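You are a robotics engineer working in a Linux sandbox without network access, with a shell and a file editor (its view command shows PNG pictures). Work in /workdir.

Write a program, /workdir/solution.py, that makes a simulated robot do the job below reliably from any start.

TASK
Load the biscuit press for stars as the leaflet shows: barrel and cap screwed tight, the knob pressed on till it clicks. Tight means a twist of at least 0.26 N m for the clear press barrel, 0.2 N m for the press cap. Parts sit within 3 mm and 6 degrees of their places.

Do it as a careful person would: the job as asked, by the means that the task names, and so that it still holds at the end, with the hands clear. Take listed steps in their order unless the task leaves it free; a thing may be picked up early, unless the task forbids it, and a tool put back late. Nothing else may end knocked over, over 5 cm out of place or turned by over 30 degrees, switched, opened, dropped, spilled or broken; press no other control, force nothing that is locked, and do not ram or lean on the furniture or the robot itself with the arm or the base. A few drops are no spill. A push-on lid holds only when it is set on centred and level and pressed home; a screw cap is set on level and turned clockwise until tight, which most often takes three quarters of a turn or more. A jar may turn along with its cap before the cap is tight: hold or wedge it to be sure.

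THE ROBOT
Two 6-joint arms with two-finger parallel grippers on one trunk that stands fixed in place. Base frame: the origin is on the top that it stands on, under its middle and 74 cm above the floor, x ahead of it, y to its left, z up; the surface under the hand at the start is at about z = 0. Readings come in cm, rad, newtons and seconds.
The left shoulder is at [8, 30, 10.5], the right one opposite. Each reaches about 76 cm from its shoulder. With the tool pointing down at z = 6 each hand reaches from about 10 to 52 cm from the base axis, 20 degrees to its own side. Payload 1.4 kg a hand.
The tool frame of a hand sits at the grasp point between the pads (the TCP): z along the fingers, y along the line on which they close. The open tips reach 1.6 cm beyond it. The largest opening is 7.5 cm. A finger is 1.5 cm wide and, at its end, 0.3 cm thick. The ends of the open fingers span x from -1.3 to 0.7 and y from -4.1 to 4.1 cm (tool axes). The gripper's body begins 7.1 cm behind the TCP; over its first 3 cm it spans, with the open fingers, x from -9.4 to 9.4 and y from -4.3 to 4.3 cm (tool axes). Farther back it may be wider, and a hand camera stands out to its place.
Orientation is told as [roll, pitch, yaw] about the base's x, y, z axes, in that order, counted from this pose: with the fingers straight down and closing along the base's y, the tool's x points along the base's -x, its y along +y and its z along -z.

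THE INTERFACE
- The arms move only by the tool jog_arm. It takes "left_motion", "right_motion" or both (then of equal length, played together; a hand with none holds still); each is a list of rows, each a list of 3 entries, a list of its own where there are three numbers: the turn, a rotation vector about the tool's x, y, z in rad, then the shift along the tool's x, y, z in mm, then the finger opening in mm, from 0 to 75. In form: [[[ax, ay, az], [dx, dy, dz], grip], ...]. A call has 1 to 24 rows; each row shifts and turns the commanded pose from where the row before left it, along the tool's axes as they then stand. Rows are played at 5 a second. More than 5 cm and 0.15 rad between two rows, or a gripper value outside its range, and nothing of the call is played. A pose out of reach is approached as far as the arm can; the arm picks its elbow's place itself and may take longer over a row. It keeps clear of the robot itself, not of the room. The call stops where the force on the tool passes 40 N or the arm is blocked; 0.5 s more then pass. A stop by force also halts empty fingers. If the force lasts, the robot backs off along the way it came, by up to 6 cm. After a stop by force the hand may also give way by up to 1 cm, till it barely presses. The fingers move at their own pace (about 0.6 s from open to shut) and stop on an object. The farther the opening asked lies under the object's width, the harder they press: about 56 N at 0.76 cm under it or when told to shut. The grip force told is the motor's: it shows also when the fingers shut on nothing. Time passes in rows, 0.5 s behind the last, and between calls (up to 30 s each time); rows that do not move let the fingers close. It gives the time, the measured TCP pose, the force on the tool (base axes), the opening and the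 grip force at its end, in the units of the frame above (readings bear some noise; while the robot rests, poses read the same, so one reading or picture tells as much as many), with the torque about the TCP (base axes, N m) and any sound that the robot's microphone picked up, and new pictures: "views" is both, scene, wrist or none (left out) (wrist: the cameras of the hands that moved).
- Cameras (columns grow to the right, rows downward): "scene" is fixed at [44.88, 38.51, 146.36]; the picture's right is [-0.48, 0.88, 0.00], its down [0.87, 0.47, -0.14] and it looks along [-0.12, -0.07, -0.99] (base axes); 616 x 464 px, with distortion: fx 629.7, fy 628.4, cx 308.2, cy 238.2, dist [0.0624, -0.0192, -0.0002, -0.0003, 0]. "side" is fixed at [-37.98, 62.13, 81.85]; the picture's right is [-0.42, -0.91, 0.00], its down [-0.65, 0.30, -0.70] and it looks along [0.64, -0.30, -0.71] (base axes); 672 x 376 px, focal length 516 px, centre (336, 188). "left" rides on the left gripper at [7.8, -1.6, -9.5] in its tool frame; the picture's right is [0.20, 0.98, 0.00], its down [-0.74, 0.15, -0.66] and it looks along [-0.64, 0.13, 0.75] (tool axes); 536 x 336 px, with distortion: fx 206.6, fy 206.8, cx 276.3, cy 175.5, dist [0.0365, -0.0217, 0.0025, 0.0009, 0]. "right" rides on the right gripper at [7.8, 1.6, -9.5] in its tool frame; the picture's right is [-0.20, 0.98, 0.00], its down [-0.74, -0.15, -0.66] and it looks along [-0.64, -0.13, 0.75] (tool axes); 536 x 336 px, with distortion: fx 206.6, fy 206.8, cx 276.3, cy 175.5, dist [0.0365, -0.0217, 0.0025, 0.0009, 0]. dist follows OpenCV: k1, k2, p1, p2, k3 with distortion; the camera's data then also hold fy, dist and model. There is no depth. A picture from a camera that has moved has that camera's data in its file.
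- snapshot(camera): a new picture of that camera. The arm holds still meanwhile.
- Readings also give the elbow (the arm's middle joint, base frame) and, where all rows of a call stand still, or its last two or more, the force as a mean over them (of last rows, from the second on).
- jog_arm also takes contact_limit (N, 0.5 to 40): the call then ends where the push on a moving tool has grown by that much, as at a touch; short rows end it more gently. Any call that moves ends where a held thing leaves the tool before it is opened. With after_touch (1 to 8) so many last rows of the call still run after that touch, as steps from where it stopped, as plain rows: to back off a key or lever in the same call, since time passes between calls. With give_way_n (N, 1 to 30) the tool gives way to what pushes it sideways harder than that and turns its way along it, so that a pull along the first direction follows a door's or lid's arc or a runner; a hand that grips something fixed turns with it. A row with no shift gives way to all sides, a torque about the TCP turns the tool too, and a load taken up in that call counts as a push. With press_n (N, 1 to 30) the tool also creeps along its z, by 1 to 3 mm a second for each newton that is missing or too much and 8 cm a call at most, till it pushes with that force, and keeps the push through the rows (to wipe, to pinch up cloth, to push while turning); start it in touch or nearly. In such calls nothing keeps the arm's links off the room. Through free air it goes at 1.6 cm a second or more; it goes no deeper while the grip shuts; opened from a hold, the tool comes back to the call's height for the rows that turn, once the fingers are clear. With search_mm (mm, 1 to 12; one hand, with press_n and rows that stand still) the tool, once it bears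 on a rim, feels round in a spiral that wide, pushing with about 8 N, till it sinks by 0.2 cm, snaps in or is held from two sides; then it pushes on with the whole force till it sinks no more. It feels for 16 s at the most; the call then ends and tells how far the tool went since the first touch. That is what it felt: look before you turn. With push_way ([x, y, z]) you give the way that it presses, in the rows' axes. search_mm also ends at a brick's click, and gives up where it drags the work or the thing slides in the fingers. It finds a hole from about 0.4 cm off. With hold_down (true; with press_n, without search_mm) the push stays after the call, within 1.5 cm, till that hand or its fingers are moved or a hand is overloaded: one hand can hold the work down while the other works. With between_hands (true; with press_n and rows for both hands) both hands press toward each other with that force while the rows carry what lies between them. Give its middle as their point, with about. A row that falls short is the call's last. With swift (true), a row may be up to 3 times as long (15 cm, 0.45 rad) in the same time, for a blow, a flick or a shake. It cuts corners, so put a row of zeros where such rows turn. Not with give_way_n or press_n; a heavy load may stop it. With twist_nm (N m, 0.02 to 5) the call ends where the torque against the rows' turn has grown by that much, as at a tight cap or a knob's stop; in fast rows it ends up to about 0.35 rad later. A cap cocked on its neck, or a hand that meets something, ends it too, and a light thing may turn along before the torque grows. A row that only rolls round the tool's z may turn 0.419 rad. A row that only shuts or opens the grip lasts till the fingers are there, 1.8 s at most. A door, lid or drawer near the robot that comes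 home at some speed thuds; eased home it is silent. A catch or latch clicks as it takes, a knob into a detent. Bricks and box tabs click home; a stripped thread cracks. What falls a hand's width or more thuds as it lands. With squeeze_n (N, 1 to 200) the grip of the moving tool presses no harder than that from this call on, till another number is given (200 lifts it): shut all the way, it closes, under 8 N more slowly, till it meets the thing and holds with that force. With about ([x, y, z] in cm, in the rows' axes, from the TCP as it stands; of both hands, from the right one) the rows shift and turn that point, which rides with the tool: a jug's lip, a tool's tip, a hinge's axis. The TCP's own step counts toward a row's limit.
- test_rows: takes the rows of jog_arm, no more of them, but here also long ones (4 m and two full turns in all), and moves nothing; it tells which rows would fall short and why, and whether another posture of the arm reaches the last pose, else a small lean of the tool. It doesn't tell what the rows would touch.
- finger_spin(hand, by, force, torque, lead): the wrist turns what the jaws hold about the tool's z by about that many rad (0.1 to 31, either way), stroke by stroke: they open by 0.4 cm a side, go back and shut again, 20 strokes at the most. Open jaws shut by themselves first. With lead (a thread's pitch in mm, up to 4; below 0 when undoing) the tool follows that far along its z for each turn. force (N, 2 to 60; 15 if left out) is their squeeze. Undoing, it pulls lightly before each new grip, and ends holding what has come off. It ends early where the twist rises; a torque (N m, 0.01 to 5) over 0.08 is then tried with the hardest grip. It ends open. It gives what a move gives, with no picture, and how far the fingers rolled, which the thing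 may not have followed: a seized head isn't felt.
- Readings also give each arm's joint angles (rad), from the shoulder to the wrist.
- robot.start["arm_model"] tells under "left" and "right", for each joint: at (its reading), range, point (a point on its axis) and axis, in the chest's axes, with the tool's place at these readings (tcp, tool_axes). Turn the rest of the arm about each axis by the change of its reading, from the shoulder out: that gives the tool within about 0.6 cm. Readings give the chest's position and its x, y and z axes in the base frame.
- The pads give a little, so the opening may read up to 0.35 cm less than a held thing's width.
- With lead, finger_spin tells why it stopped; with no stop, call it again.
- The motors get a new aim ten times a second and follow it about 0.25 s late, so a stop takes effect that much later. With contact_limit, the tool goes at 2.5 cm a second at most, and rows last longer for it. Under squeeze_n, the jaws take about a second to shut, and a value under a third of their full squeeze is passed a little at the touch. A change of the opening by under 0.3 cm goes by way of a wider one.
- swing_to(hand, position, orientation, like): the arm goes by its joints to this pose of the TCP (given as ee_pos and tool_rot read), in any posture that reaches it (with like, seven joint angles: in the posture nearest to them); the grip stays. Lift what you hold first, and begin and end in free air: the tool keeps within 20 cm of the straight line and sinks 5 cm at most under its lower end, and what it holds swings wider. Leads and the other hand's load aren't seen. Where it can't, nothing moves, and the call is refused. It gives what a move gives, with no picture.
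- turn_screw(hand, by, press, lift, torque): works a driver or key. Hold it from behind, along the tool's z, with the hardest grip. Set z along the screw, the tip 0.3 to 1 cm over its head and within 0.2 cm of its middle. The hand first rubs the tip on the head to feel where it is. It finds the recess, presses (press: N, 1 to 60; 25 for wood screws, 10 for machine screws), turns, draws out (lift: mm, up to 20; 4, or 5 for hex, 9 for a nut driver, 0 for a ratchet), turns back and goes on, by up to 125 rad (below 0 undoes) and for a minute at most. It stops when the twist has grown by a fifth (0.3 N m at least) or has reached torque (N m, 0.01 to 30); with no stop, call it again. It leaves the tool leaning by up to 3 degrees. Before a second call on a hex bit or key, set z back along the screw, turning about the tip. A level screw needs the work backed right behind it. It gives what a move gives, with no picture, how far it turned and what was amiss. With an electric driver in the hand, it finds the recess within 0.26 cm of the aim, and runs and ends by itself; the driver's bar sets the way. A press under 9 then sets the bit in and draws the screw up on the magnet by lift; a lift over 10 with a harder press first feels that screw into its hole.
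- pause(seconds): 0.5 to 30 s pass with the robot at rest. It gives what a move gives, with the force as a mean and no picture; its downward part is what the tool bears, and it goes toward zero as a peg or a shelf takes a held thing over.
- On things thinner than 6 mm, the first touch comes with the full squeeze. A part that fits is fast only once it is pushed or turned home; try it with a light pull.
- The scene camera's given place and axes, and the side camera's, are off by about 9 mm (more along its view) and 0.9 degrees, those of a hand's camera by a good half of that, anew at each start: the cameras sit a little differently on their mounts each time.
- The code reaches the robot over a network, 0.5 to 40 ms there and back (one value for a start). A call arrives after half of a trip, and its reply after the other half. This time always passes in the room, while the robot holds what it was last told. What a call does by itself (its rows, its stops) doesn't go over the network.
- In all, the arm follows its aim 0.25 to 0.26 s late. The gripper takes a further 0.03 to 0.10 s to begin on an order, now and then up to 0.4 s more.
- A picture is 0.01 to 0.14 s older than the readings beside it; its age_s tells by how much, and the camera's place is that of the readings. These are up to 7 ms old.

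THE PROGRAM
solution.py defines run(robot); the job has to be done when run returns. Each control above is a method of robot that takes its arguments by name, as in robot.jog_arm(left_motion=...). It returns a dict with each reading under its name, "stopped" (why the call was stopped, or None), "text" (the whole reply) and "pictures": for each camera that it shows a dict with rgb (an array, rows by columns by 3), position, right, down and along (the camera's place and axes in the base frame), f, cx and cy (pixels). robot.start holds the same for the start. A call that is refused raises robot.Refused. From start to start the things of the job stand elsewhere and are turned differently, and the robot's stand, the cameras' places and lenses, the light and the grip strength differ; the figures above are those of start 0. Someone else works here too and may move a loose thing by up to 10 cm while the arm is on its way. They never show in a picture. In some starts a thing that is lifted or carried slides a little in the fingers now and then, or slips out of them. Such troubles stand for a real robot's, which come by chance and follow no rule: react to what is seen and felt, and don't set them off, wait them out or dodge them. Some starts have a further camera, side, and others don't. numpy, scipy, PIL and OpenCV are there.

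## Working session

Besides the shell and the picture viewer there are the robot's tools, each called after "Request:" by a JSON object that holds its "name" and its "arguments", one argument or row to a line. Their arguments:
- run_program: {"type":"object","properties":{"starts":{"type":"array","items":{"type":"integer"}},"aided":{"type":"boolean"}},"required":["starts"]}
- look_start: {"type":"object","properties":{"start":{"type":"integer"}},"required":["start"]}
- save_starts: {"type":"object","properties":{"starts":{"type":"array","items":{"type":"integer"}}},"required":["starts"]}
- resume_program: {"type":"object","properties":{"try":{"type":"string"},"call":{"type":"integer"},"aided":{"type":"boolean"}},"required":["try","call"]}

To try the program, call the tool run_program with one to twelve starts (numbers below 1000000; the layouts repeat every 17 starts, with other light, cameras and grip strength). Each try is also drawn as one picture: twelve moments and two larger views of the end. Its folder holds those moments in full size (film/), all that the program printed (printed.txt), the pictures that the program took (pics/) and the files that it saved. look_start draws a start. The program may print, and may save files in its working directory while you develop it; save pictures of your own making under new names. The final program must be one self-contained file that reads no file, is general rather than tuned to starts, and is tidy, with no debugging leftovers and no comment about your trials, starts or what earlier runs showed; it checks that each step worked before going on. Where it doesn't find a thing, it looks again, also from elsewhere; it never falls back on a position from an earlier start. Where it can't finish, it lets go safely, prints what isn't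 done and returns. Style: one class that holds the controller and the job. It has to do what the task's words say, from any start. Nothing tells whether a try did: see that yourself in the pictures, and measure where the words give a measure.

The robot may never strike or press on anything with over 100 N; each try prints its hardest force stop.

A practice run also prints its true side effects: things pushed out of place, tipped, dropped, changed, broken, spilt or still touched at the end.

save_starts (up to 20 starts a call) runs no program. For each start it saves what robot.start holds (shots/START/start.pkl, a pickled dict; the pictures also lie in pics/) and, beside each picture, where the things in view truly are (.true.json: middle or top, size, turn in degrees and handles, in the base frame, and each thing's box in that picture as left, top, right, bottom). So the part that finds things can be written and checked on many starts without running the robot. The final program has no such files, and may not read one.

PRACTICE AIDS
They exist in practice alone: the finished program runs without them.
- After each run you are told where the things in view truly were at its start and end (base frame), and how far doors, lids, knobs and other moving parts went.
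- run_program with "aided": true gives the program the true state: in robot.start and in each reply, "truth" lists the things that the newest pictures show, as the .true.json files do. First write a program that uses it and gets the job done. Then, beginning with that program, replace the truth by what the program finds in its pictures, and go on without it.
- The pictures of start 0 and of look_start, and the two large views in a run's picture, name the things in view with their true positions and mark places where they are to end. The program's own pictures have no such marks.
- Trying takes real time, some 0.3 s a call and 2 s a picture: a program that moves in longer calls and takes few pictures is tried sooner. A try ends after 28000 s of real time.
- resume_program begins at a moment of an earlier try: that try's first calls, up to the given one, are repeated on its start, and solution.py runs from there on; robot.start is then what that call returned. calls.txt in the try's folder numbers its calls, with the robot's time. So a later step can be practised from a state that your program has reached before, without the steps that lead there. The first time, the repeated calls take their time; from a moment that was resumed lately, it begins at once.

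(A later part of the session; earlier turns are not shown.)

Request:
{"name": "run_program", "arguments": {
  "starts": [0,3,5,7,11,13],
  "aided": true
}}

```text
start 0: the program crashed; ended at 11 s after 8 calls; force stops 0; side effects: none; picture: runs/006_start0/film.png
truly, at the start (base frame, cm): press foot middle [26.4, 36.1, 1.6], turned 14.0 degrees; star disc middle [47.5, 19.7, 2.0], turned 177.0 degrees; sealing ring middle [48.4, 34.5, 2.0], turned 177.0 degrees; roll of chilled dough middle [34.8, 15.5, 4.5], turned -32.0 degrees; plunger middle [27.8, 16.4, 5.0], turned 177.0 degrees; brass stop sleeve middle [10.4, 14.2, 1.1], turned -22.0 degrees; clear press barrel middle [-5.9, 12.7, 2.5], turned 130.0 degrees; press cap middle [37.8, 39.5, 1.4], turned 106.0 degrees; palm knob middle [20.7, 12.6, 1.7], turned 85.0 degrees; clover disc middle [47.9, 27.1, 2.0], turned 177.0 degrees; disc rest middle [47.7, 23.4, 0.9], turned 87.0 degrees; ribbon disc middle [47.1, 12.3, 2.0], turned 177.0 degrees; dough dish middle [58.0, 15.5, 0.5], turned -180.0 degrees; leaflet middle [27.4, -7.1, 13.3], turned 177.0 degrees
truly, at the end (base frame, cm): press foot middle [26.4, 36.1, 1.6], turned 14.0 degrees; star disc middle [47.5, 19.7, 2.0], turned 177.0 degrees; sealing ring middle [48.4, 34.5, 2.0], turned 177.0 degrees; roll of chilled dough middle [34.8, 15.5, 4.5], turned -32.0 degrees; plunger middle [27.8, 16.4, 5.0], turned 177.0 degrees; brass stop sleeve middle [10.4, 14.2, 1.1], turned -22.0 degrees; clear press barrel middle [-5.9, 12.7, 2.5], turned 130.0 degrees; press cap middle [37.8, 39.5, 1.4], turned 106.0 degrees; palm knob middle [20.7, 12.6, 1.7], turned 85.0 degrees; leaflet middle [27.4, -7.1, 13.3], turned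 177.0 degrees; ribbon disc middle [47.1, 12.3, 2.0], turned 177.0 degrees; disc rest middle [47.7, 23.4, 0.9], turned 87.0 degrees; clover disc middle [47.9, 27.1, 2.0], turned 177.0 degrees; copper kettle middle [-28.0, 6.5, 4.5], turned -165.0 degrees
[1] up t=0.8 p=[39.47 29.56 14.97] err=[-0.18 -0.01 -0.39] rot=[ 0.  -0.2  0. ] F=[-1.7, 0.3, -1.3] T=[0.01, -0.02, -0.01] w=7.47 g=0.1 stop=None ['left hand out of reach, approached as far as the arm can: row 1 (row 1: joint 4 at its end (1 is at the shoulder); short by 0.4 cm and 0.0 rad)']
[2] view(33, 0, 16.5, 7, 0) t=1.9 p=[39.13 29.86 16.19] err=[ 0.13 -0.14 -0.31] rot=[-0.2  0.6 -0. ] F=[1.5, -0.1, 0.9] T=[-0.02, -0.01, 0.0] w=7.47 g=0.1 stop=None 
[3] view(43, -3, 17, 18, 0) t=3.2 p=[48.81 27.92 17.19] err=[-0.13  0.17  0.19] rot=[-0.1 -0.3  0.4] F=[-1.0, -0.4, -1.1] T=[0.01, 0.0, 0.01] w=7.47 g=0.1 stop=None 
[4] view(41, -22, 17, 16, 0) t=4.8 p=[44.29 14.48 16.64] err=[ 0.28 -0.16 -0.36] rot=[-0.2  0.3 -0.1] F=[1.3, -0.5, 0.3] T=[0.0, -0.03, 0.03] w=4.51 g=0.0 stop=None 
[5] view(27, -35, 16.5, 4, 0) t=6.3 p=[28.71 14.3  16.34] err=[ 0.59 -0.21 -0.16] rot=[-0.2  0.1 -0. ] F=[1.1, -0.9, 0.0] T=[0.01, -0.03, -0.01] w=1.5 g=0.0 stop=None 
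[6] view(17, -55, 16, 4, 0) t=7.9 p=[16.08 15.91 16.14] err=[ 0.33 -0.16  0.14] rot=[-0.5 -0.  -0. ] F=[1.3, -1.0, 0.5] T=[-0.01, -0.01, 0.01] w=7.49 g=0.0 stop=None 
[7] view(15, -70, 16, 8, 60) t=10.8 p=[11.25 15.62 16.13] err=[ 0.12 -0.28  0.13] rot=[-0.4  0.2  0.4] F=[1.0, -0.6, 0.5] T=[-0.01, 0.03, 0.02] w=4.47 g=0.0 stop=None 
Traceback (most recent call last):
  File "solution.py", line 62, in run
    if k==5: d.take(robot.snapshot(camera='side'),'side') if 'side' in robot.start['pictures'] else 0
             ~~~~~~^^^^^^^^^^^^^^^^^^^^^^^^^^^^^^^^^^^^^^
  File "solution.py", line 16, in take
    s.o=o; s.p=np.array(o['left_ee_pos']); s.R=rpy2R(o['left_tool_rot']); s.w=o['left_grip_width']
                        ~^^^^^^^^^^^^^^^
KeyError: 'left_ee_pos'

start 3: the program crashed; ended at 11 s after 8 calls; force stops 0; side effects: none; picture: runs/006_start3/film.png
truly, at the start (base frame, cm): press foot middle [30.0, 12.9, 1.6], turned -160.0 degrees; star disc middle [50.6, 18.0, 2.0], turned 175.0 degrees; sealing ring middle [51.9, 32.7, 2.0], turned 175.0 degrees; roll of chilled dough middle [60.0, 32.7, 4.5], turned 75.0 degrees; plunger middle [18.0, 36.5, 5.0], turned 176.0 degrees; brass stop sleeve middle [15.1, 22.8, 1.1], turned -166.0 degrees; clear press barrel middle [35.5, 30.4, 5.5], turned -6.0 degrees; press cap middle [7.6, 16.1, 1.4], turned 8.0 degrees; palm knob middle [21.6, 28.2, 1.7], turned -177.0 degrees; clover disc middle [51.2, 25.4, 2.0], turned 175.0 degrees; disc rest middle [50.9, 21.7, 0.9], turned 85.0 degrees; leaflet middle [44.6, -9.7, 13.3], turned -170.0 degrees; ribbon disc middle [49.9, 10.6, 2.0], turned 175.0 degrees; dough dish middle [63.0, 15.5, 0.5], turned -180.0 degrees
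truly, at the end (base frame, cm): press foot middle [30.0, 12.9, 1.6], turned -160.0 degrees; star disc middle [50.6, 18.0, 2.0], turned 175.0 degrees; sealing ring middle [51.9, 32.7, 2.0], turned 175.0 degrees; roll of chilled dough middle [60.0, 32.7, 4.5], turned 75.0 degrees; plunger middle [18.0, 36.5, 5.0], turned 176.0 degrees; brass stop sleeve middle [15.1, 22.8, 1.1], turned -166.0 degrees; clear press barrel middle [35.5, 30.4, 5.5], turned -6.0 degrees; press cap middle [7.6, 16.1, 1.4], turned 8.0 degrees; palm knob middle [21.6, 28.2, 1.7], turned -177.0 degrees; leaflet middle [44.6, -9.7, 13.3], turned -170.0 degrees; copper kettle middle [-23.0, 6.5, 4.5], turned -165.0 degrees; ribbon disc middle [49.9, 10.6, 2.0], turned 175.0 degrees; disc rest middle [50.9, 21.7, 0.9], turned 85.0 degrees; clover disc middle [51.2, 25.4, 2.0], turned 175.0 degrees
[1] up t=0.8 p=[39.69 29.63 13.99] err=[-0.05  0.01  0.14] rot=[ 0.  -0.5  0. ] F=[-2.4, 0.9, -0.2] T=[0.0, -0.01, -0.01] w=7.48 g=0.1 stop=None 
[2] view(33, 0, 16.5, 7, 0) t=1.9 p=[39.07 29.94 16.28] err=[ 0.07 -0.06 -0.22] rot=[-0.2  0.6  0.1] F=[1.0, 0.1, -0.8] T=[-0.01, -0.02, 0.06] w=7.48 g=0.1 stop=None 
[3] view(43, -3, 17, 18, 0) t=3.2 p=[48.95 27.93 17.37] err=[0.01 0.18 0.37] rot=[-0.  -0.7  0.1] F=[1.3, -0.4, 0.8] T=[-0.01, 0.01, -0.02] w=7.48 g=0.1 stop=None 
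[4] view(41, -22, 17, 16, 0) t=4.7 p=[44.22 14.49 16.47] err=[ 0.21 -0.15 -0.53] rot=[-0.2  0.1  0.1] F=[1.4, -0.4, 0.5] T=[-0.02, 0.0, -0.01] w=4.51 g=0.0 stop=None 
[5] view(27, -35, 16.5, 4, 0) t=6.4 p=[28.45 14.84 16.4 ] err=[ 0.33  0.33 -0.1 ] rot=[-0.   0.2  0.2] F=[0.1, 0.7, -0.2] T=[0.01, -0.03, 0.03] w=1.48 g=0.2 stop=None 
[6] view(17, -55, 16, 4, 0) t=8.0 p=[15.97 15.96 16.23] err=[ 0.22 -0.11  0.23] rot=[-0.1  0.1  0.1] F=[1.3, -1.0, 0.2] T=[0.0, 0.03, 0.02] w=7.51 g=0.1 stop=None 
[7] view(15, -70, 16, 8, 60) t=10.9 p=[11.05 15.63 16.08] err=[-0.08 -0.27  0.08] rot=[-0.3 -0.   0.1] F=[0.3, -0.3, 0.5] T=[-0.02, 0.03, -0.01] w=4.49 g=0.0 stop=None 
Traceback (most recent call last):
  File "solution.py", line 62, in run
    if k==5: d.take(robot.snapshot(camera='side'),'side') if 'side' in robot.start['pictures'] else 0
             ~~~~~~^^^^^^^^^^^^^^^^^^^^^^^^^^^^^^^^^^^^^^
  File "solution.py", line 16, in take
    s.o=o; s.p=np.array(o['left_ee_pos']); s.R=rpy2R(o['left_tool_rot']); s.w=o['left_grip_width']
                        ~^^^^^^^^^^^^^^^
KeyError: 'left_ee_pos'

start 5: the program crashed; ended at 11 s after 8 calls; force stops 0; side effects: none; picture: runs/006_start5/film.png
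truly, at the start (base frame, cm): press foot middle [29.1, 37.6, 1.6], turned -19.0 degrees; star disc middle [46.4, 20.7, 2.0], turned 179.0 degrees; sealing ring middle [46.5, 35.5, 2.0], turned 179.0 degrees; roll of chilled dough middle [36.1, 19.5, 4.5], turned -67.0 degrees; plunger middle [18.9, 38.1, 5.0], turned 103.0 degrees; brass stop sleeve middle [18.8, 2.3, 1.1], turned 173.0 degrees; clear press barrel middle [33.2, 27.1, 5.5], turned 100.0 degrees; press cap middle [6.1, 12.2, 1.4], turned 85.0 degrees; palm knob middle [26.3, 27.6, 1.7], turned -11.0 degrees; clover disc middle [46.4, 28.1, 2.0], turned 179.0 degrees; disc rest middle [46.4, 24.4, 0.9], turned 89.0 degrees; ribbon disc middle [46.3, 13.3, 2.0], turned 179.0 degrees; leaflet middle [45.1, -7.1, 13.3], turned -175.0 degrees; dough dish middle [63.0, 15.5, 0.5], turned -180.0 degrees
truly, at the end (base frame, cm): press foot middle [29.1, 37.6, 1.6], turned -19.0 degrees; sealing ring middle [46.5, 35.5, 2.0], turned 179.0 degrees; plunger middle [18.9, 38.1, 5.0], turned 103.0 degrees; brass stop sleeve middle [18.8, 2.3, 1.1], turned 173.0 degrees; clear press barrel middle [33.2, 27.1, 5.5], turned 100.0 degrees; press cap middle [6.1, 12.2, 1.4], turned 85.0 degrees; palm knob middle [26.3, 27.6, 1.7], turned -11.0 degrees; leaflet middle [45.1, -7.1, 13.3], turned -175.0 degrees; copper kettle middle [-23.0, 6.5, 4.5], turned -165.0 degrees; disc rest middle [46.4, 24.4, 0.9], turned 89.0 degrees; clover disc middle [46.4, 28.1, 2.0], turned 179.0 degrees
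[1] up t=0.8 p=[39.63 29.62 15.2 ] err=[-0.09  0.01  0.13] rot=[ 0.  -0.6  0.1] F=[1.6, -0.1, 0.1] T=[0.0, -0.02, -0.01] w=7.5 g=0.1 stop=None 
[2] view(33, 0, 16.5, 7, 0) t=1.9 p=[39.15 29.81 16.36] err=[ 0.15 -0.19 -0.14] rot=[-0.1  0.4  0.1] F=[1.0, -0.3, 0.4] T=[-0.01, -0.01, 0.01] w=7.5 g=0.1 stop=None 
[3] view(43, -3, 17, 18, 0) t=3.2 p=[48.91 27.69 17.23] err=[-0.03 -0.06  0.23] rot=[-0.2 -0.3  0.4] F=[-1.0, -0.4, -0.4] T=[0.01, 0.0, 0.01] w=7.5 g=0.0 stop=None 
[4] view(41, -22, 17, 16, 0) t=4.7 p=[44.17 14.51 16.39] err=[ 0.16 -0.13 -0.61] rot=[0.2 0.7 0.1] F=[0.3, -0.1, 0.2] T=[-0.01, -0.04, 0.01] w=4.5 g=0.1 stop=None 
[5] view(27, -35, 16.5, 4, 0) t=6.2 p=[28.31 14.31 16.39] err=[ 0.19 -0.2  -0.11] rot=[-0.   0.3 -0.2] F=[1.4, -0.9, -0.7] T=[0.01, 0.04, 0.02] w=1.48 g=0.2 stop=None 
[6] view(17, -55, 16, 4, 0) t=7.7 p=[15.82 15.84 16.05] err=[ 0.07 -0.23  0.05] rot=[-0.5  0.3  0.1] F=[-0.1, -0.8, 0.9] T=[0.01, -0.01, -0.05] w=7.51 g=0.0 stop=None 
[7] view(15, -70, 16, 8, 60) t=10.7 p=[11.24 15.75 16.09] err=[ 0.11 -0.15  0.09] rot=[-0.4  0.4  0.3] F=[1.7, -0.3, 0.1] T=[-0.01, 0.02, 0.0] w=4.5 g=0.1 stop=None 
Traceback (most recent call last):
  File "solution.py", line 62, in run
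    if k==5: d.take(robot.snapshot(camera='side'),'side') if 'side' in robot.start['pictures'] else 0
             ~~~~~~^^^^^^^^^^^^^^^^^^^^^^^^^^^^^^^^^^^^^^
  File "solution.py", line 16, in take
    s.o=o; s.p=np.array(o['left_ee_pos']); s.R=rpy2R(o['left_tool_rot']); s.w=o['left_grip_width']
                        ~^^^^^^^^^^^^^^^
KeyError: 'left_ee_pos'

start 7: the program crashed; ended at 11 s after 8 calls; force stops 0; side effects: none; picture: runs/006_start7/film.png
truly, at the start (base frame, cm): press foot middle [60.4, 31.2, 1.6], turned -154.0 degrees; star disc middle [47.2, 17.9, 2.0], turned 179.0 degrees; sealing ring middle [47.6, 32.7, 2.0], turned 179.0 degrees; roll of chilled dough middle [58.9, 1.6, 4.5], turned -88.0 degrees; plunger middle [32.4, 20.4, 5.0], turned -56.0 degrees; brass stop sleeve middle [31.4, 26.6, 1.1], turned -21.0 degrees; clear press barrel middle [26.2, 3.1, 5.5], turned -21.0 degrees; press cap middle [23.4, 30.7, 1.4], turned 152.0 degrees; palm knob middle [24.2, 21.1, 1.7], turned -82.0 degrees; clover disc middle [47.4, 25.3, 2.0], turned 179.0 degrees; leaflet middle [39.0, -16.0, 13.3], turned 169.0 degrees; disc rest middle [47.3, 21.6, 0.9], turned 89.0 degrees; ribbon disc middle [47.0, 10.5, 2.0], turned 179.0 degrees; dough dish middle [58.0, 10.5, 0.5], turned -180.0 degrees
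truly, at the end (base frame, cm): press foot middle [60.4, 31.2, 1.6], turned -154.0 degrees; star disc middle [47.2, 17.9, 2.0], turned 179.0 degrees; sealing ring middle [47.6, 32.7, 2.0], turned 179.0 degrees; roll of chilled dough middle [58.9, 1.6, 4.5], turned -88.0 degrees; plunger middle [32.4, 20.4, 5.0], turned -56.0 degrees; brass stop sleeve middle [31.4, 26.6, 1.1], turned -21.0 degrees; clear press barrel middle [26.2, 3.1, 5.5], turned -21.0 degrees; press cap middle [23.4, 30.7, 1.4], turned 152.0 degrees; palm knob middle [24.2, 21.1, 1.7], turned -82.0 degrees; leaflet middle [39.0, -16.0, 13.3], turned 169.0 degrees; ribbon disc middle [47.0, 10.5, 2.0], turned 179.0 degrees; copper kettle middle [-28.0, 1.5, 4.5], turned -165.0 degrees; disc rest middle [47.3, 21.6, 0.9], turned 89.0 degrees; clover disc middle [47.4, 25.3, 2.0], turned 179.0 degrees
[1] up t=0.8 p=[39.47 29.52 14.61] err=[-0.04 -0.09  0.12] rot=[-0.  -0.3 -0.2] F=[-0.7, -0.3, -0.7] T=[0.03, 0.01, 0.01] w=7.51 g=0.0 stop=None 
[2] view(33, 0, 16.5, 7, 0) t=1.9 p=[39.18 29.79 16.39] err=[ 0.18 -0.21 -0.11] rot=[-0.2  0.2  0.1] F=[0.3, -0.5, -0.9] T=[-0.03, 0.04, 0.04] w=7.51 g=0.1 stop=None 
[3] view(43, -3, 17, 18, 0) t=3.2 p=[48.5  28.12 17.12] err=[-0.44  0.37  0.12] rot=[-0.   0.5  0.2] F=[-2.5, 0.3, -1.7] T=[0.0, 0.01, -0.02] w=7.51 g=0.0 stop=None 
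[4] view(41, -22, 17, 16, 0) t=4.8 p=[43.89 14.74 16.87] err=[-0.12  0.1  -0.13] rot=[ 0.2  0.4 -0.4] F=[-1.0, 0.4, -0.9] T=[-0.01, -0.05, -0.02] w=4.49 g=0.0 stop=None 
[5] view(27, -35, 16.5, 4, 0) t=6.3 p=[28.44 14.41 16.41] err=[ 0.32 -0.1  -0.09] rot=[-0.2 -0.1 -0.1] F=[1.8, -0.7, 0.5] T=[-0.03, -0.02, -0.03] w=1.5 g=0.0 stop=None 
[6] view(17, -55, 16, 4, 0) t=7.9 p=[15.9  15.73 16.  ] err=[ 0.15 -0.34  0.  ] rot=[-0.6  0.1 -0.4] F=[-0.2, -0.1, 0.1] T=[-0.03, -0.01, 0.01] w=7.45 g=0.1 stop=None 
[7] view(15, -70, 16, 8, 60) t=10.8 p=[11.1  15.62 16.12] err=[-0.03 -0.28  0.12] rot=[-0.4  0.4  0.4] F=[-0.4, -0.4, 0.9] T=[-0.03, -0.01, 0.02] w=4.44 g=0.2 stop=None 
Traceback (most recent call last):
  File "solution.py", line 62, in run
    if k==5: d.take(robot.snapshot(camera='side'),'side') if 'side' in robot.start['pictures'] else 0
             ~~~~~~^^^^^^^^^^^^^^^^^^^^^^^^^^^^^^^^^^^^^^
  File "solution.py", line 16, in take
    s.o=o; s.p=np.array(o['left_ee_pos']); s.R=rpy2R(o['left_tool_rot']); s.w=o['left_grip_width']
                        ~^^^^^^^^^^^^^^^
KeyError: 'left_ee_pos'

start 11: the program crashed; ended at 11 s after 8 calls; force stops 0; side effects: none; picture: runs/006_start11/film.png
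truly, at the start (base frame, cm): press foot middle [10.8, 8.9, 1.6], turned 20.0 degrees; star disc middle [52.5, 16.8, 2.0], turned -174.0 degrees; sealing ring middle [51.0, 31.6, 2.0], turned -174.0 degrees; roll of chilled dough middle [62.4, 25.7, 4.5], turned 77.0 degrees; plunger middle [42.2, 25.0, 5.0], turned 47.0 degrees; brass stop sleeve middle [21.8, -0.6, 1.1], turned -58.0 degrees; clear press barrel middle [39.8, 33.9, 5.5], turned -173.0 degrees; press cap middle [28.9, 31.4, 1.4], turned -73.0 degrees; palm knob middle [20.6, 35.1, 1.7], turned 22.0 degrees; clover disc middle [51.8, 24.2, 2.0], turned -174.0 degrees; disc rest middle [52.2, 20.5, 0.9], turned 96.0 degrees; leaflet middle [48.9, -6.8, 13.3], turned 179.0 degrees; ribbon disc middle [53.3, 9.5, 2.0], turned -174.0 degrees; dough dish middle [63.0, 15.5, 0.5], turned -180.0 degrees
truly, at the end (base frame, cm): press foot middle [10.8, 8.9, 1.6], turned 20.0 degrees; star disc middle [52.5, 16.8, 2.0], turned -174.0 degrees; sealing ring middle [51.0, 31.6, 2.0], turned -174.0 degrees; roll of chilled dough middle [62.4, 25.7, 4.5], turned 77.0 degrees; plunger middle [42.2, 25.0, 5.0], turned 47.0 degrees; brass stop sleeve middle [21.8, -0.6, 1.1], turned -58.0 degrees; clear press barrel middle [39.8, 33.9, 5.5], turned -173.0 degrees; press cap middle [28.9, 31.4, 1.4], turned -73.0 degrees; palm knob middle [20.6, 35.1, 1.7], turned 22.0 degrees; leaflet middle [48.9, -6.8, 13.3], turned 179.0 degrees; copper kettle middle [-23.0, 6.5, 4.5], turned -165.0 degrees; ribbon disc middle [53.3, 9.5, 2.0], turned -174.0 degrees
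[1] up t=0.8 p=[39.76 29.54 14.56] err=[-0.07  0.   -0.01] rot=[-0.1 -0.2  0. ] F=[-1.9, -0.3, -2.3] T=[0.03, -0.02, 0.0] w=7.49 g=0.1 stop=None 
[2] view(33, 0, 16.5, 7, 0) t=2.0 p=[39.06 29.84 16.23] err=[ 0.06 -0.16 -0.27] rot=[-0.3  0.5  0.2] F=[1.7, 1.0, 0.3] T=[-0.03, 0.02, 0.01] w=7.49 g=0.1 stop=None 
[3] view(43, -3, 17, 18, 0) t=3.3 p=[48.53 27.78 17.19] err=[-0.41  0.03  0.19] rot=[-0.2  0.1  0. ] F=[-0.2, -0.1, 0.2] T=[-0.03, 0.05, 0.0] w=7.49 g=0.0 stop=None 
[4] view(41, -22, 17, 16, 0) t=4.9 p=[44.06 14.53 16.51] err=[ 0.05 -0.11 -0.49] rot=[-0.3  0.4 -0.5] F=[-1.2, 0.7, 0.1] T=[-0.01, 0.05, -0.02] w=4.53 g=0.1 stop=None 
[5] view(27, -35, 16.5, 4, 0) t=6.4 p=[28.52 14.29 16.26] err=[ 0.4  -0.22 -0.24] rot=[-0.3 -0.3 -0.1] F=[-0.1, -0.4, 0.6] T=[0.01, -0.01, 0.0] w=1.53 g=0.1 stop=None 
[6] view(17, -55, 16, 4, 0) t=8.0 p=[15.92 15.75 15.99] err=[ 0.17 -0.32 -0.01] rot=[-0.6 -0.1 -0.2] F=[1.3, -1.0, 0.1] T=[0.02, 0.0, -0.06] w=7.48 g=0.1 stop=None 
[7] view(15, -70, 16, 8, 60) t=10.9 p=[11.12 15.64 16.08] err=[-0.01 -0.26  0.08] rot=[-0.4  0.3  0.5] F=[1.5, -0.2, 1.2] T=[-0.01, 0.0, 0.0] w=4.51 g=0.1 stop=None 
Traceback (most recent call last):
  File "solution.py", line 62, in run
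    if k==5: d.take(robot.snapshot(camera='side'),'side') if 'side' in robot.start['pictures'] else 0
             ~~~~~~^^^^^^^^^^^^^^^^^^^^^^^^^^^^^^^^^^^^^^
  File "solution.py", line 16, in take
    s.o=o; s.p=np.array(o['left_ee_pos']); s.R=rpy2R(o['left_tool_rot']); s.w=o['left_grip_width']
                        ~^^^^^^^^^^^^^^^
KeyError: 'left_ee_pos'

start 13: the program crashed; ended at 11 s after 8 calls; force stops 0; side effects: none; picture: runs/006_start13/film.png
truly, at the start (base frame, cm): press foot middle [43.5, 37.4, 1.6], turned 126.0 degrees; star disc middle [47.9, 11.9, 2.0], turned 166.0 degrees; sealing ring middle [51.3, 26.3, 2.0], turned 166.0 degrees; roll of chilled dough middle [35.3, 10.0, 4.5], turned -169.0 degrees; plunger middle [21.4, 14.2, 5.0], turned 109.0 degrees; brass stop sleeve middle [30.0, 28.6, 1.1], turned 79.0 degrees; clear press barrel middle [30.5, 35.2, 5.5], turned -10.0 degrees; press cap middle [21.5, 32.4, 1.4], turned -164.0 degrees; palm knob middle [33.8, 21.3, 1.7], turned -26.0 degrees; clover disc middle [49.6, 19.1, 2.0], turned 166.0 degrees; disc rest middle [48.7, 15.5, 0.9], turned 76.0 degrees; leaflet middle [30.9, -12.5, 13.3], turned 174.0 degrees; ribbon disc middle [46.1, 4.7, 2.0], turned 166.0 degrees; dough dish middle [63.0, 15.5, 0.5], turned -180.0 degrees
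truly, at the end (base frame, cm): press foot middle [43.5, 37.4, 1.6], turned 126.0 degrees; star disc middle [47.9, 11.9, 2.0], turned 166.0 degrees; sealing ring middle [51.3, 26.3, 2.0], turned 166.0 degrees; roll of chilled dough middle [35.3, 10.0, 4.5], turned -169.0 degrees; plunger middle [21.4, 14.2, 5.0], turned 109.0 degrees; brass stop sleeve middle [30.0, 28.6, 1.1], turned 79.0 degrees; clear press barrel middle [30.5, 35.2, 5.5], turned -10.0 degrees; press cap middle [21.5, 32.4, 1.4], turned -164.0 degrees; palm knob middle [33.8, 21.3, 1.7], turned -26.0 degrees; leaflet middle [30.9, -12.5, 13.3], turned 174.0 degrees; ribbon disc middle [46.1, 4.7, 2.0], turned 166.0 degrees; copper kettle middle [-23.0, 6.5, 4.5], turned -165.0 degrees; disc rest middle [48.7, 15.5, 0.9], turned 76.0 degrees; clover disc middle [49.6, 19.1, 2.0], turned 166.0 degrees
[1] up t=0.8 p=[39.64 29.59 14.25] err=[-0.05 -0.03  0.24] rot=[ 0.  -0.5  0.1] F=[-0.6, -0.7, -1.4] T=[0.0, -0.02, -0.02] w=7.51 g=0.0 stop=None 
[2] view(33, 0, 16.5, 7, 0) t=1.9 p=[39.05 29.78 16.34] err=[ 0.05 -0.22 -0.16] rot=[-0.2  0.7  0.2] F=[1.2, -0.1, -0.9] T=[0.0, -0.02, 0.02] w=7.51 g=0.0 stop=None 
[3] view(43, -3, 17, 18, 0) t=3.2 p=[48.54 27.77 17.24] err=[-0.4   0.02  0.24] rot=[-0.3  0.1  0.3] F=[-1.3, 0.2, -1.6] T=[0.0, 0.04, -0.01] w=7.51 g=0.1 stop=None 
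[4] view(41, -22, 17, 16, 0) t=4.8 p=[43.99 14.6  16.63] err=[-0.02 -0.04 -0.37] rot=[0.1 0.7 0.1] F=[-0.6, 1.2, -0.4] T=[-0.03, -0.04, -0.02] w=4.49 g=0.1 stop=None 
[5] view(27, -35, 16.5, 4, 0) t=6.3 p=[28.33 14.26 16.36] err=[ 0.21 -0.25 -0.14] rot=[-0.   0.2 -0.1] F=[0.6, -1.3, 1.0] T=[-0.02, -0.02, 0.02] w=1.51 g=0.1 stop=None 
[6] view(17, -55, 16, 4, 0) t=7.8 p=[15.96 15.81 16.08] err=[ 0.21 -0.26  0.08] rot=[-0.2  0.   0.1] F=[0.6, -0.1, -0.2] T=[-0.02, 0.0, -0.03] w=7.51 g=0.1 stop=None 
[7] view(15, -70, 16, 8, 60) t=10.8 p=[11.05 15.71 16.05] err=[-0.08 -0.19  0.05] rot=[-0.4  0.4  0.5] F=[0.1, -0.1, 1.4] T=[-0.03, 0.01, -0.02] w=4.5 g=0.1 stop=None 
Traceback (most recent call last):
  File "solution.py", line 62, in run
    if k==5: d.take(robot.snapshot(camera='side'),'side') if 'side' in robot.start['pictures'] else 0
             ~~~~~~^^^^^^^^^^^^^^^^^^^^^^^^^^^^^^^^^^^^^^
  File "solution.py", line 16, in take
    s.o=o; s.p=np.array(o['left_ee_pos']); s.R=rpy2R(o['left_tool_rot']); s.w=o['left_grip_width']
                        ~^^^^^^^^^^^^^^^
KeyError: 'left_ee_pos'
```

```bash
cd /workdir && ls . tools runs out && cat tools/dev.py && cat exp3.py
```

```text
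.:
exp1.py
exp2.py
exp3.py
out
pics
runs
shots
solution.py
start0
tools

out:
fing.pkl
l.png
m.png
m1.png
m2.png
par.pkl

runs:
002_start5
004_start1
005_start6
006_start0
006_start11
006_start13
006_start3
006_start5
006_start7

tools:
ba.py
cam.py
dev.py
errm.py
fing.py
fit.py
kin.py
lay.py
mont.py
pnp.py
sheet.py
# development helper, pasted in front of experiments
import numpy as np, pickle, os, time
from scipy.spatial.transform import Rotation as Rot
R0=np.diag([-1.,1.,-1.])
def rpy2R(r): return Rot.from_euler('xyz',r).as_matrix()@R0
def R2rpy(R): return Rot.from_matrix(R@R0).as_euler('xyz')
def rv(v): return Rot.from_rotvec(v).as_matrix()
BASE=np.array([6.,30.,0.])
def pose_at(p,tilt=0.,roll=0.):
    az=np.arctan2(p[1]-30,p[0]-6)
    return rv([0,0,az])@rv([0,-np.radians(tilt),0])@R0@rv([0,0,np.radians(roll)])
class Dev:
    def __init__(s,robot):
        s.r=robot; s.log=[]; s.truth={}; s.take(robot.start,'start'); s.sync(); s.grip=s.w*10 if s.w<7.4 else 75
    def take(s,o,tag):
        s.o=o; s.p=np.array(o['left_ee_pos']); s.R=rpy2R(o['left_tool_rot']); s.w=o['left_grip_width']
        for t in o.get('truth',[]) or []: s.truth[t['name']]=t
        d={k:v for k,v in o.items() if not k.startswith('right')}; d['tag']=tag
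        if hasattr(s,'cp'): d['cp']=s.cp.copy(); d['cR']=s.cR.copy()
        s.log.append(d)
        return o
    def sync(s): s.cp=s.p.copy(); s.cR=s.R.copy()
    def show(s,tag=''):
        o=s.o
        e=np.degrees(Rot.from_matrix(s.R@s.cR.T).as_rotvec())
        extra=[l for l in o['text'].split('\n') if not l.startswith(('left_','right_','chest','left joints','time_s','pictures','truth'))]
        print(f"[{len(s.log)-1}] {tag} t={o['time_s']:.1f} p={s.p} err={np.round(s.p-s.cp,2)} rot={np.round(e,1)} F={o['left_ft_force']} T={o['left_wrist_torque']} w={s.w} g={o['left_grasp_force']} stop={o['stopped']}",extra if extra else '')
    def rows(s,p,R,grip,step=4.,turn=0.13,n=None):
        dr=Rot.from_matrix(s.cR.T@R).as_rotvec()
        if n is None: n=max(1,int(np.ceil(max(np.linalg.norm(p-s.cp)/step,np.linalg.norm(dr)/turn))))
        out=[]; Rc=s.cR
        for i in range(n):
            out.append([list(map(float,dr/n)),list(map(float,Rc.T@(p-s.cp)/n*10)),float(grip)]); Rc=Rc@rv(dr/n)
        return out
    def go(s,p=None,R=None,grip=None,tag='',hold=0,step=4.,n=None,quiet=False,**kw):
        p=s.cp if p is None else np.array(p,float); R=s.cR if R is None else R
        if grip is not None: s.grip=grip
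        rows=s.rows(p,R,s.grip,step,n=n)+[[[0,0,0],[0,0,0],float(s.grip)]]*hold
        s.cp=p.copy(); s.cR=R.copy()
        while rows:
            k=dict(kw)
            if len(rows)>24: k.pop('views',None)
            o=s.take(s.r.jog_arm(left_motion=rows[:24],**k),tag); rows=rows[24:]
            if o['stopped']: break
        if not quiet: s.show(tag)
        if o['stopped'] or 'out of reach' in o['text']: s.sync()
        return o
    def call(s,name,tag='',**kw):
        o=s.take(getattr(s.r,name)(**kw),tag or name); s.show(tag or name); return o
    def T(s,name): return np.array(s.truth[name]['centre'])
    def save(s):
        pickle.dump(s.log,open('log.pkl','wb'))
    def polar(s,r,az,z,t,ro=0,**kw):
        p=BASE+[r*np.cos(np.radians(az)),r*np.sin(np.radians(az)),z]
        return s.go(p,pose_at(p,t,ro),**kw)
def run(robot):
    d=Dev(robot)
    try:
        d.go(d.cp+[0,0,2.5],tag='up')
        for k,(r,az,z,t,ro,g) in enumerate([(33,0,16.5,7,0,75),(43,-3,17,18,0,75),(41,-22,17,16,0,45),(27,-35,16.5,4,0,15),(17,-55,16,4,0,75),(15,-70,16,8,60,45),(16,-35,16,6,-50,75),(17,0,16,4,0,75),(26,-10,24,22,0,75),(27,-12,16.5,4,70,75),(27,-12,16.5,4,-60,75)]):
            d.polar(r,az,z,t,ro,grip=g,tag=f'view{r,az,z,t,ro}',hold=1,views='both' if k in(1,5) else 'wrist')
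            if k==5: d.take(robot.snapshot(camera='side'),'side') if 'side' in robot.start['pictures'] else 0
        d.polar(27,-10,16,6,0,tag='f0')
        p=d.cp.copy(); R=d.cR.copy()
        for ax in ([0,1,0],[1,0,0],[0,0,-1]):
            for k in (1,2,3,4,6,8,7,6,5,4,3,2,0): d.go(p+np.array(ax)*k*0.1,tag=f'step{ax}{k}')
    finally: d.save()
```

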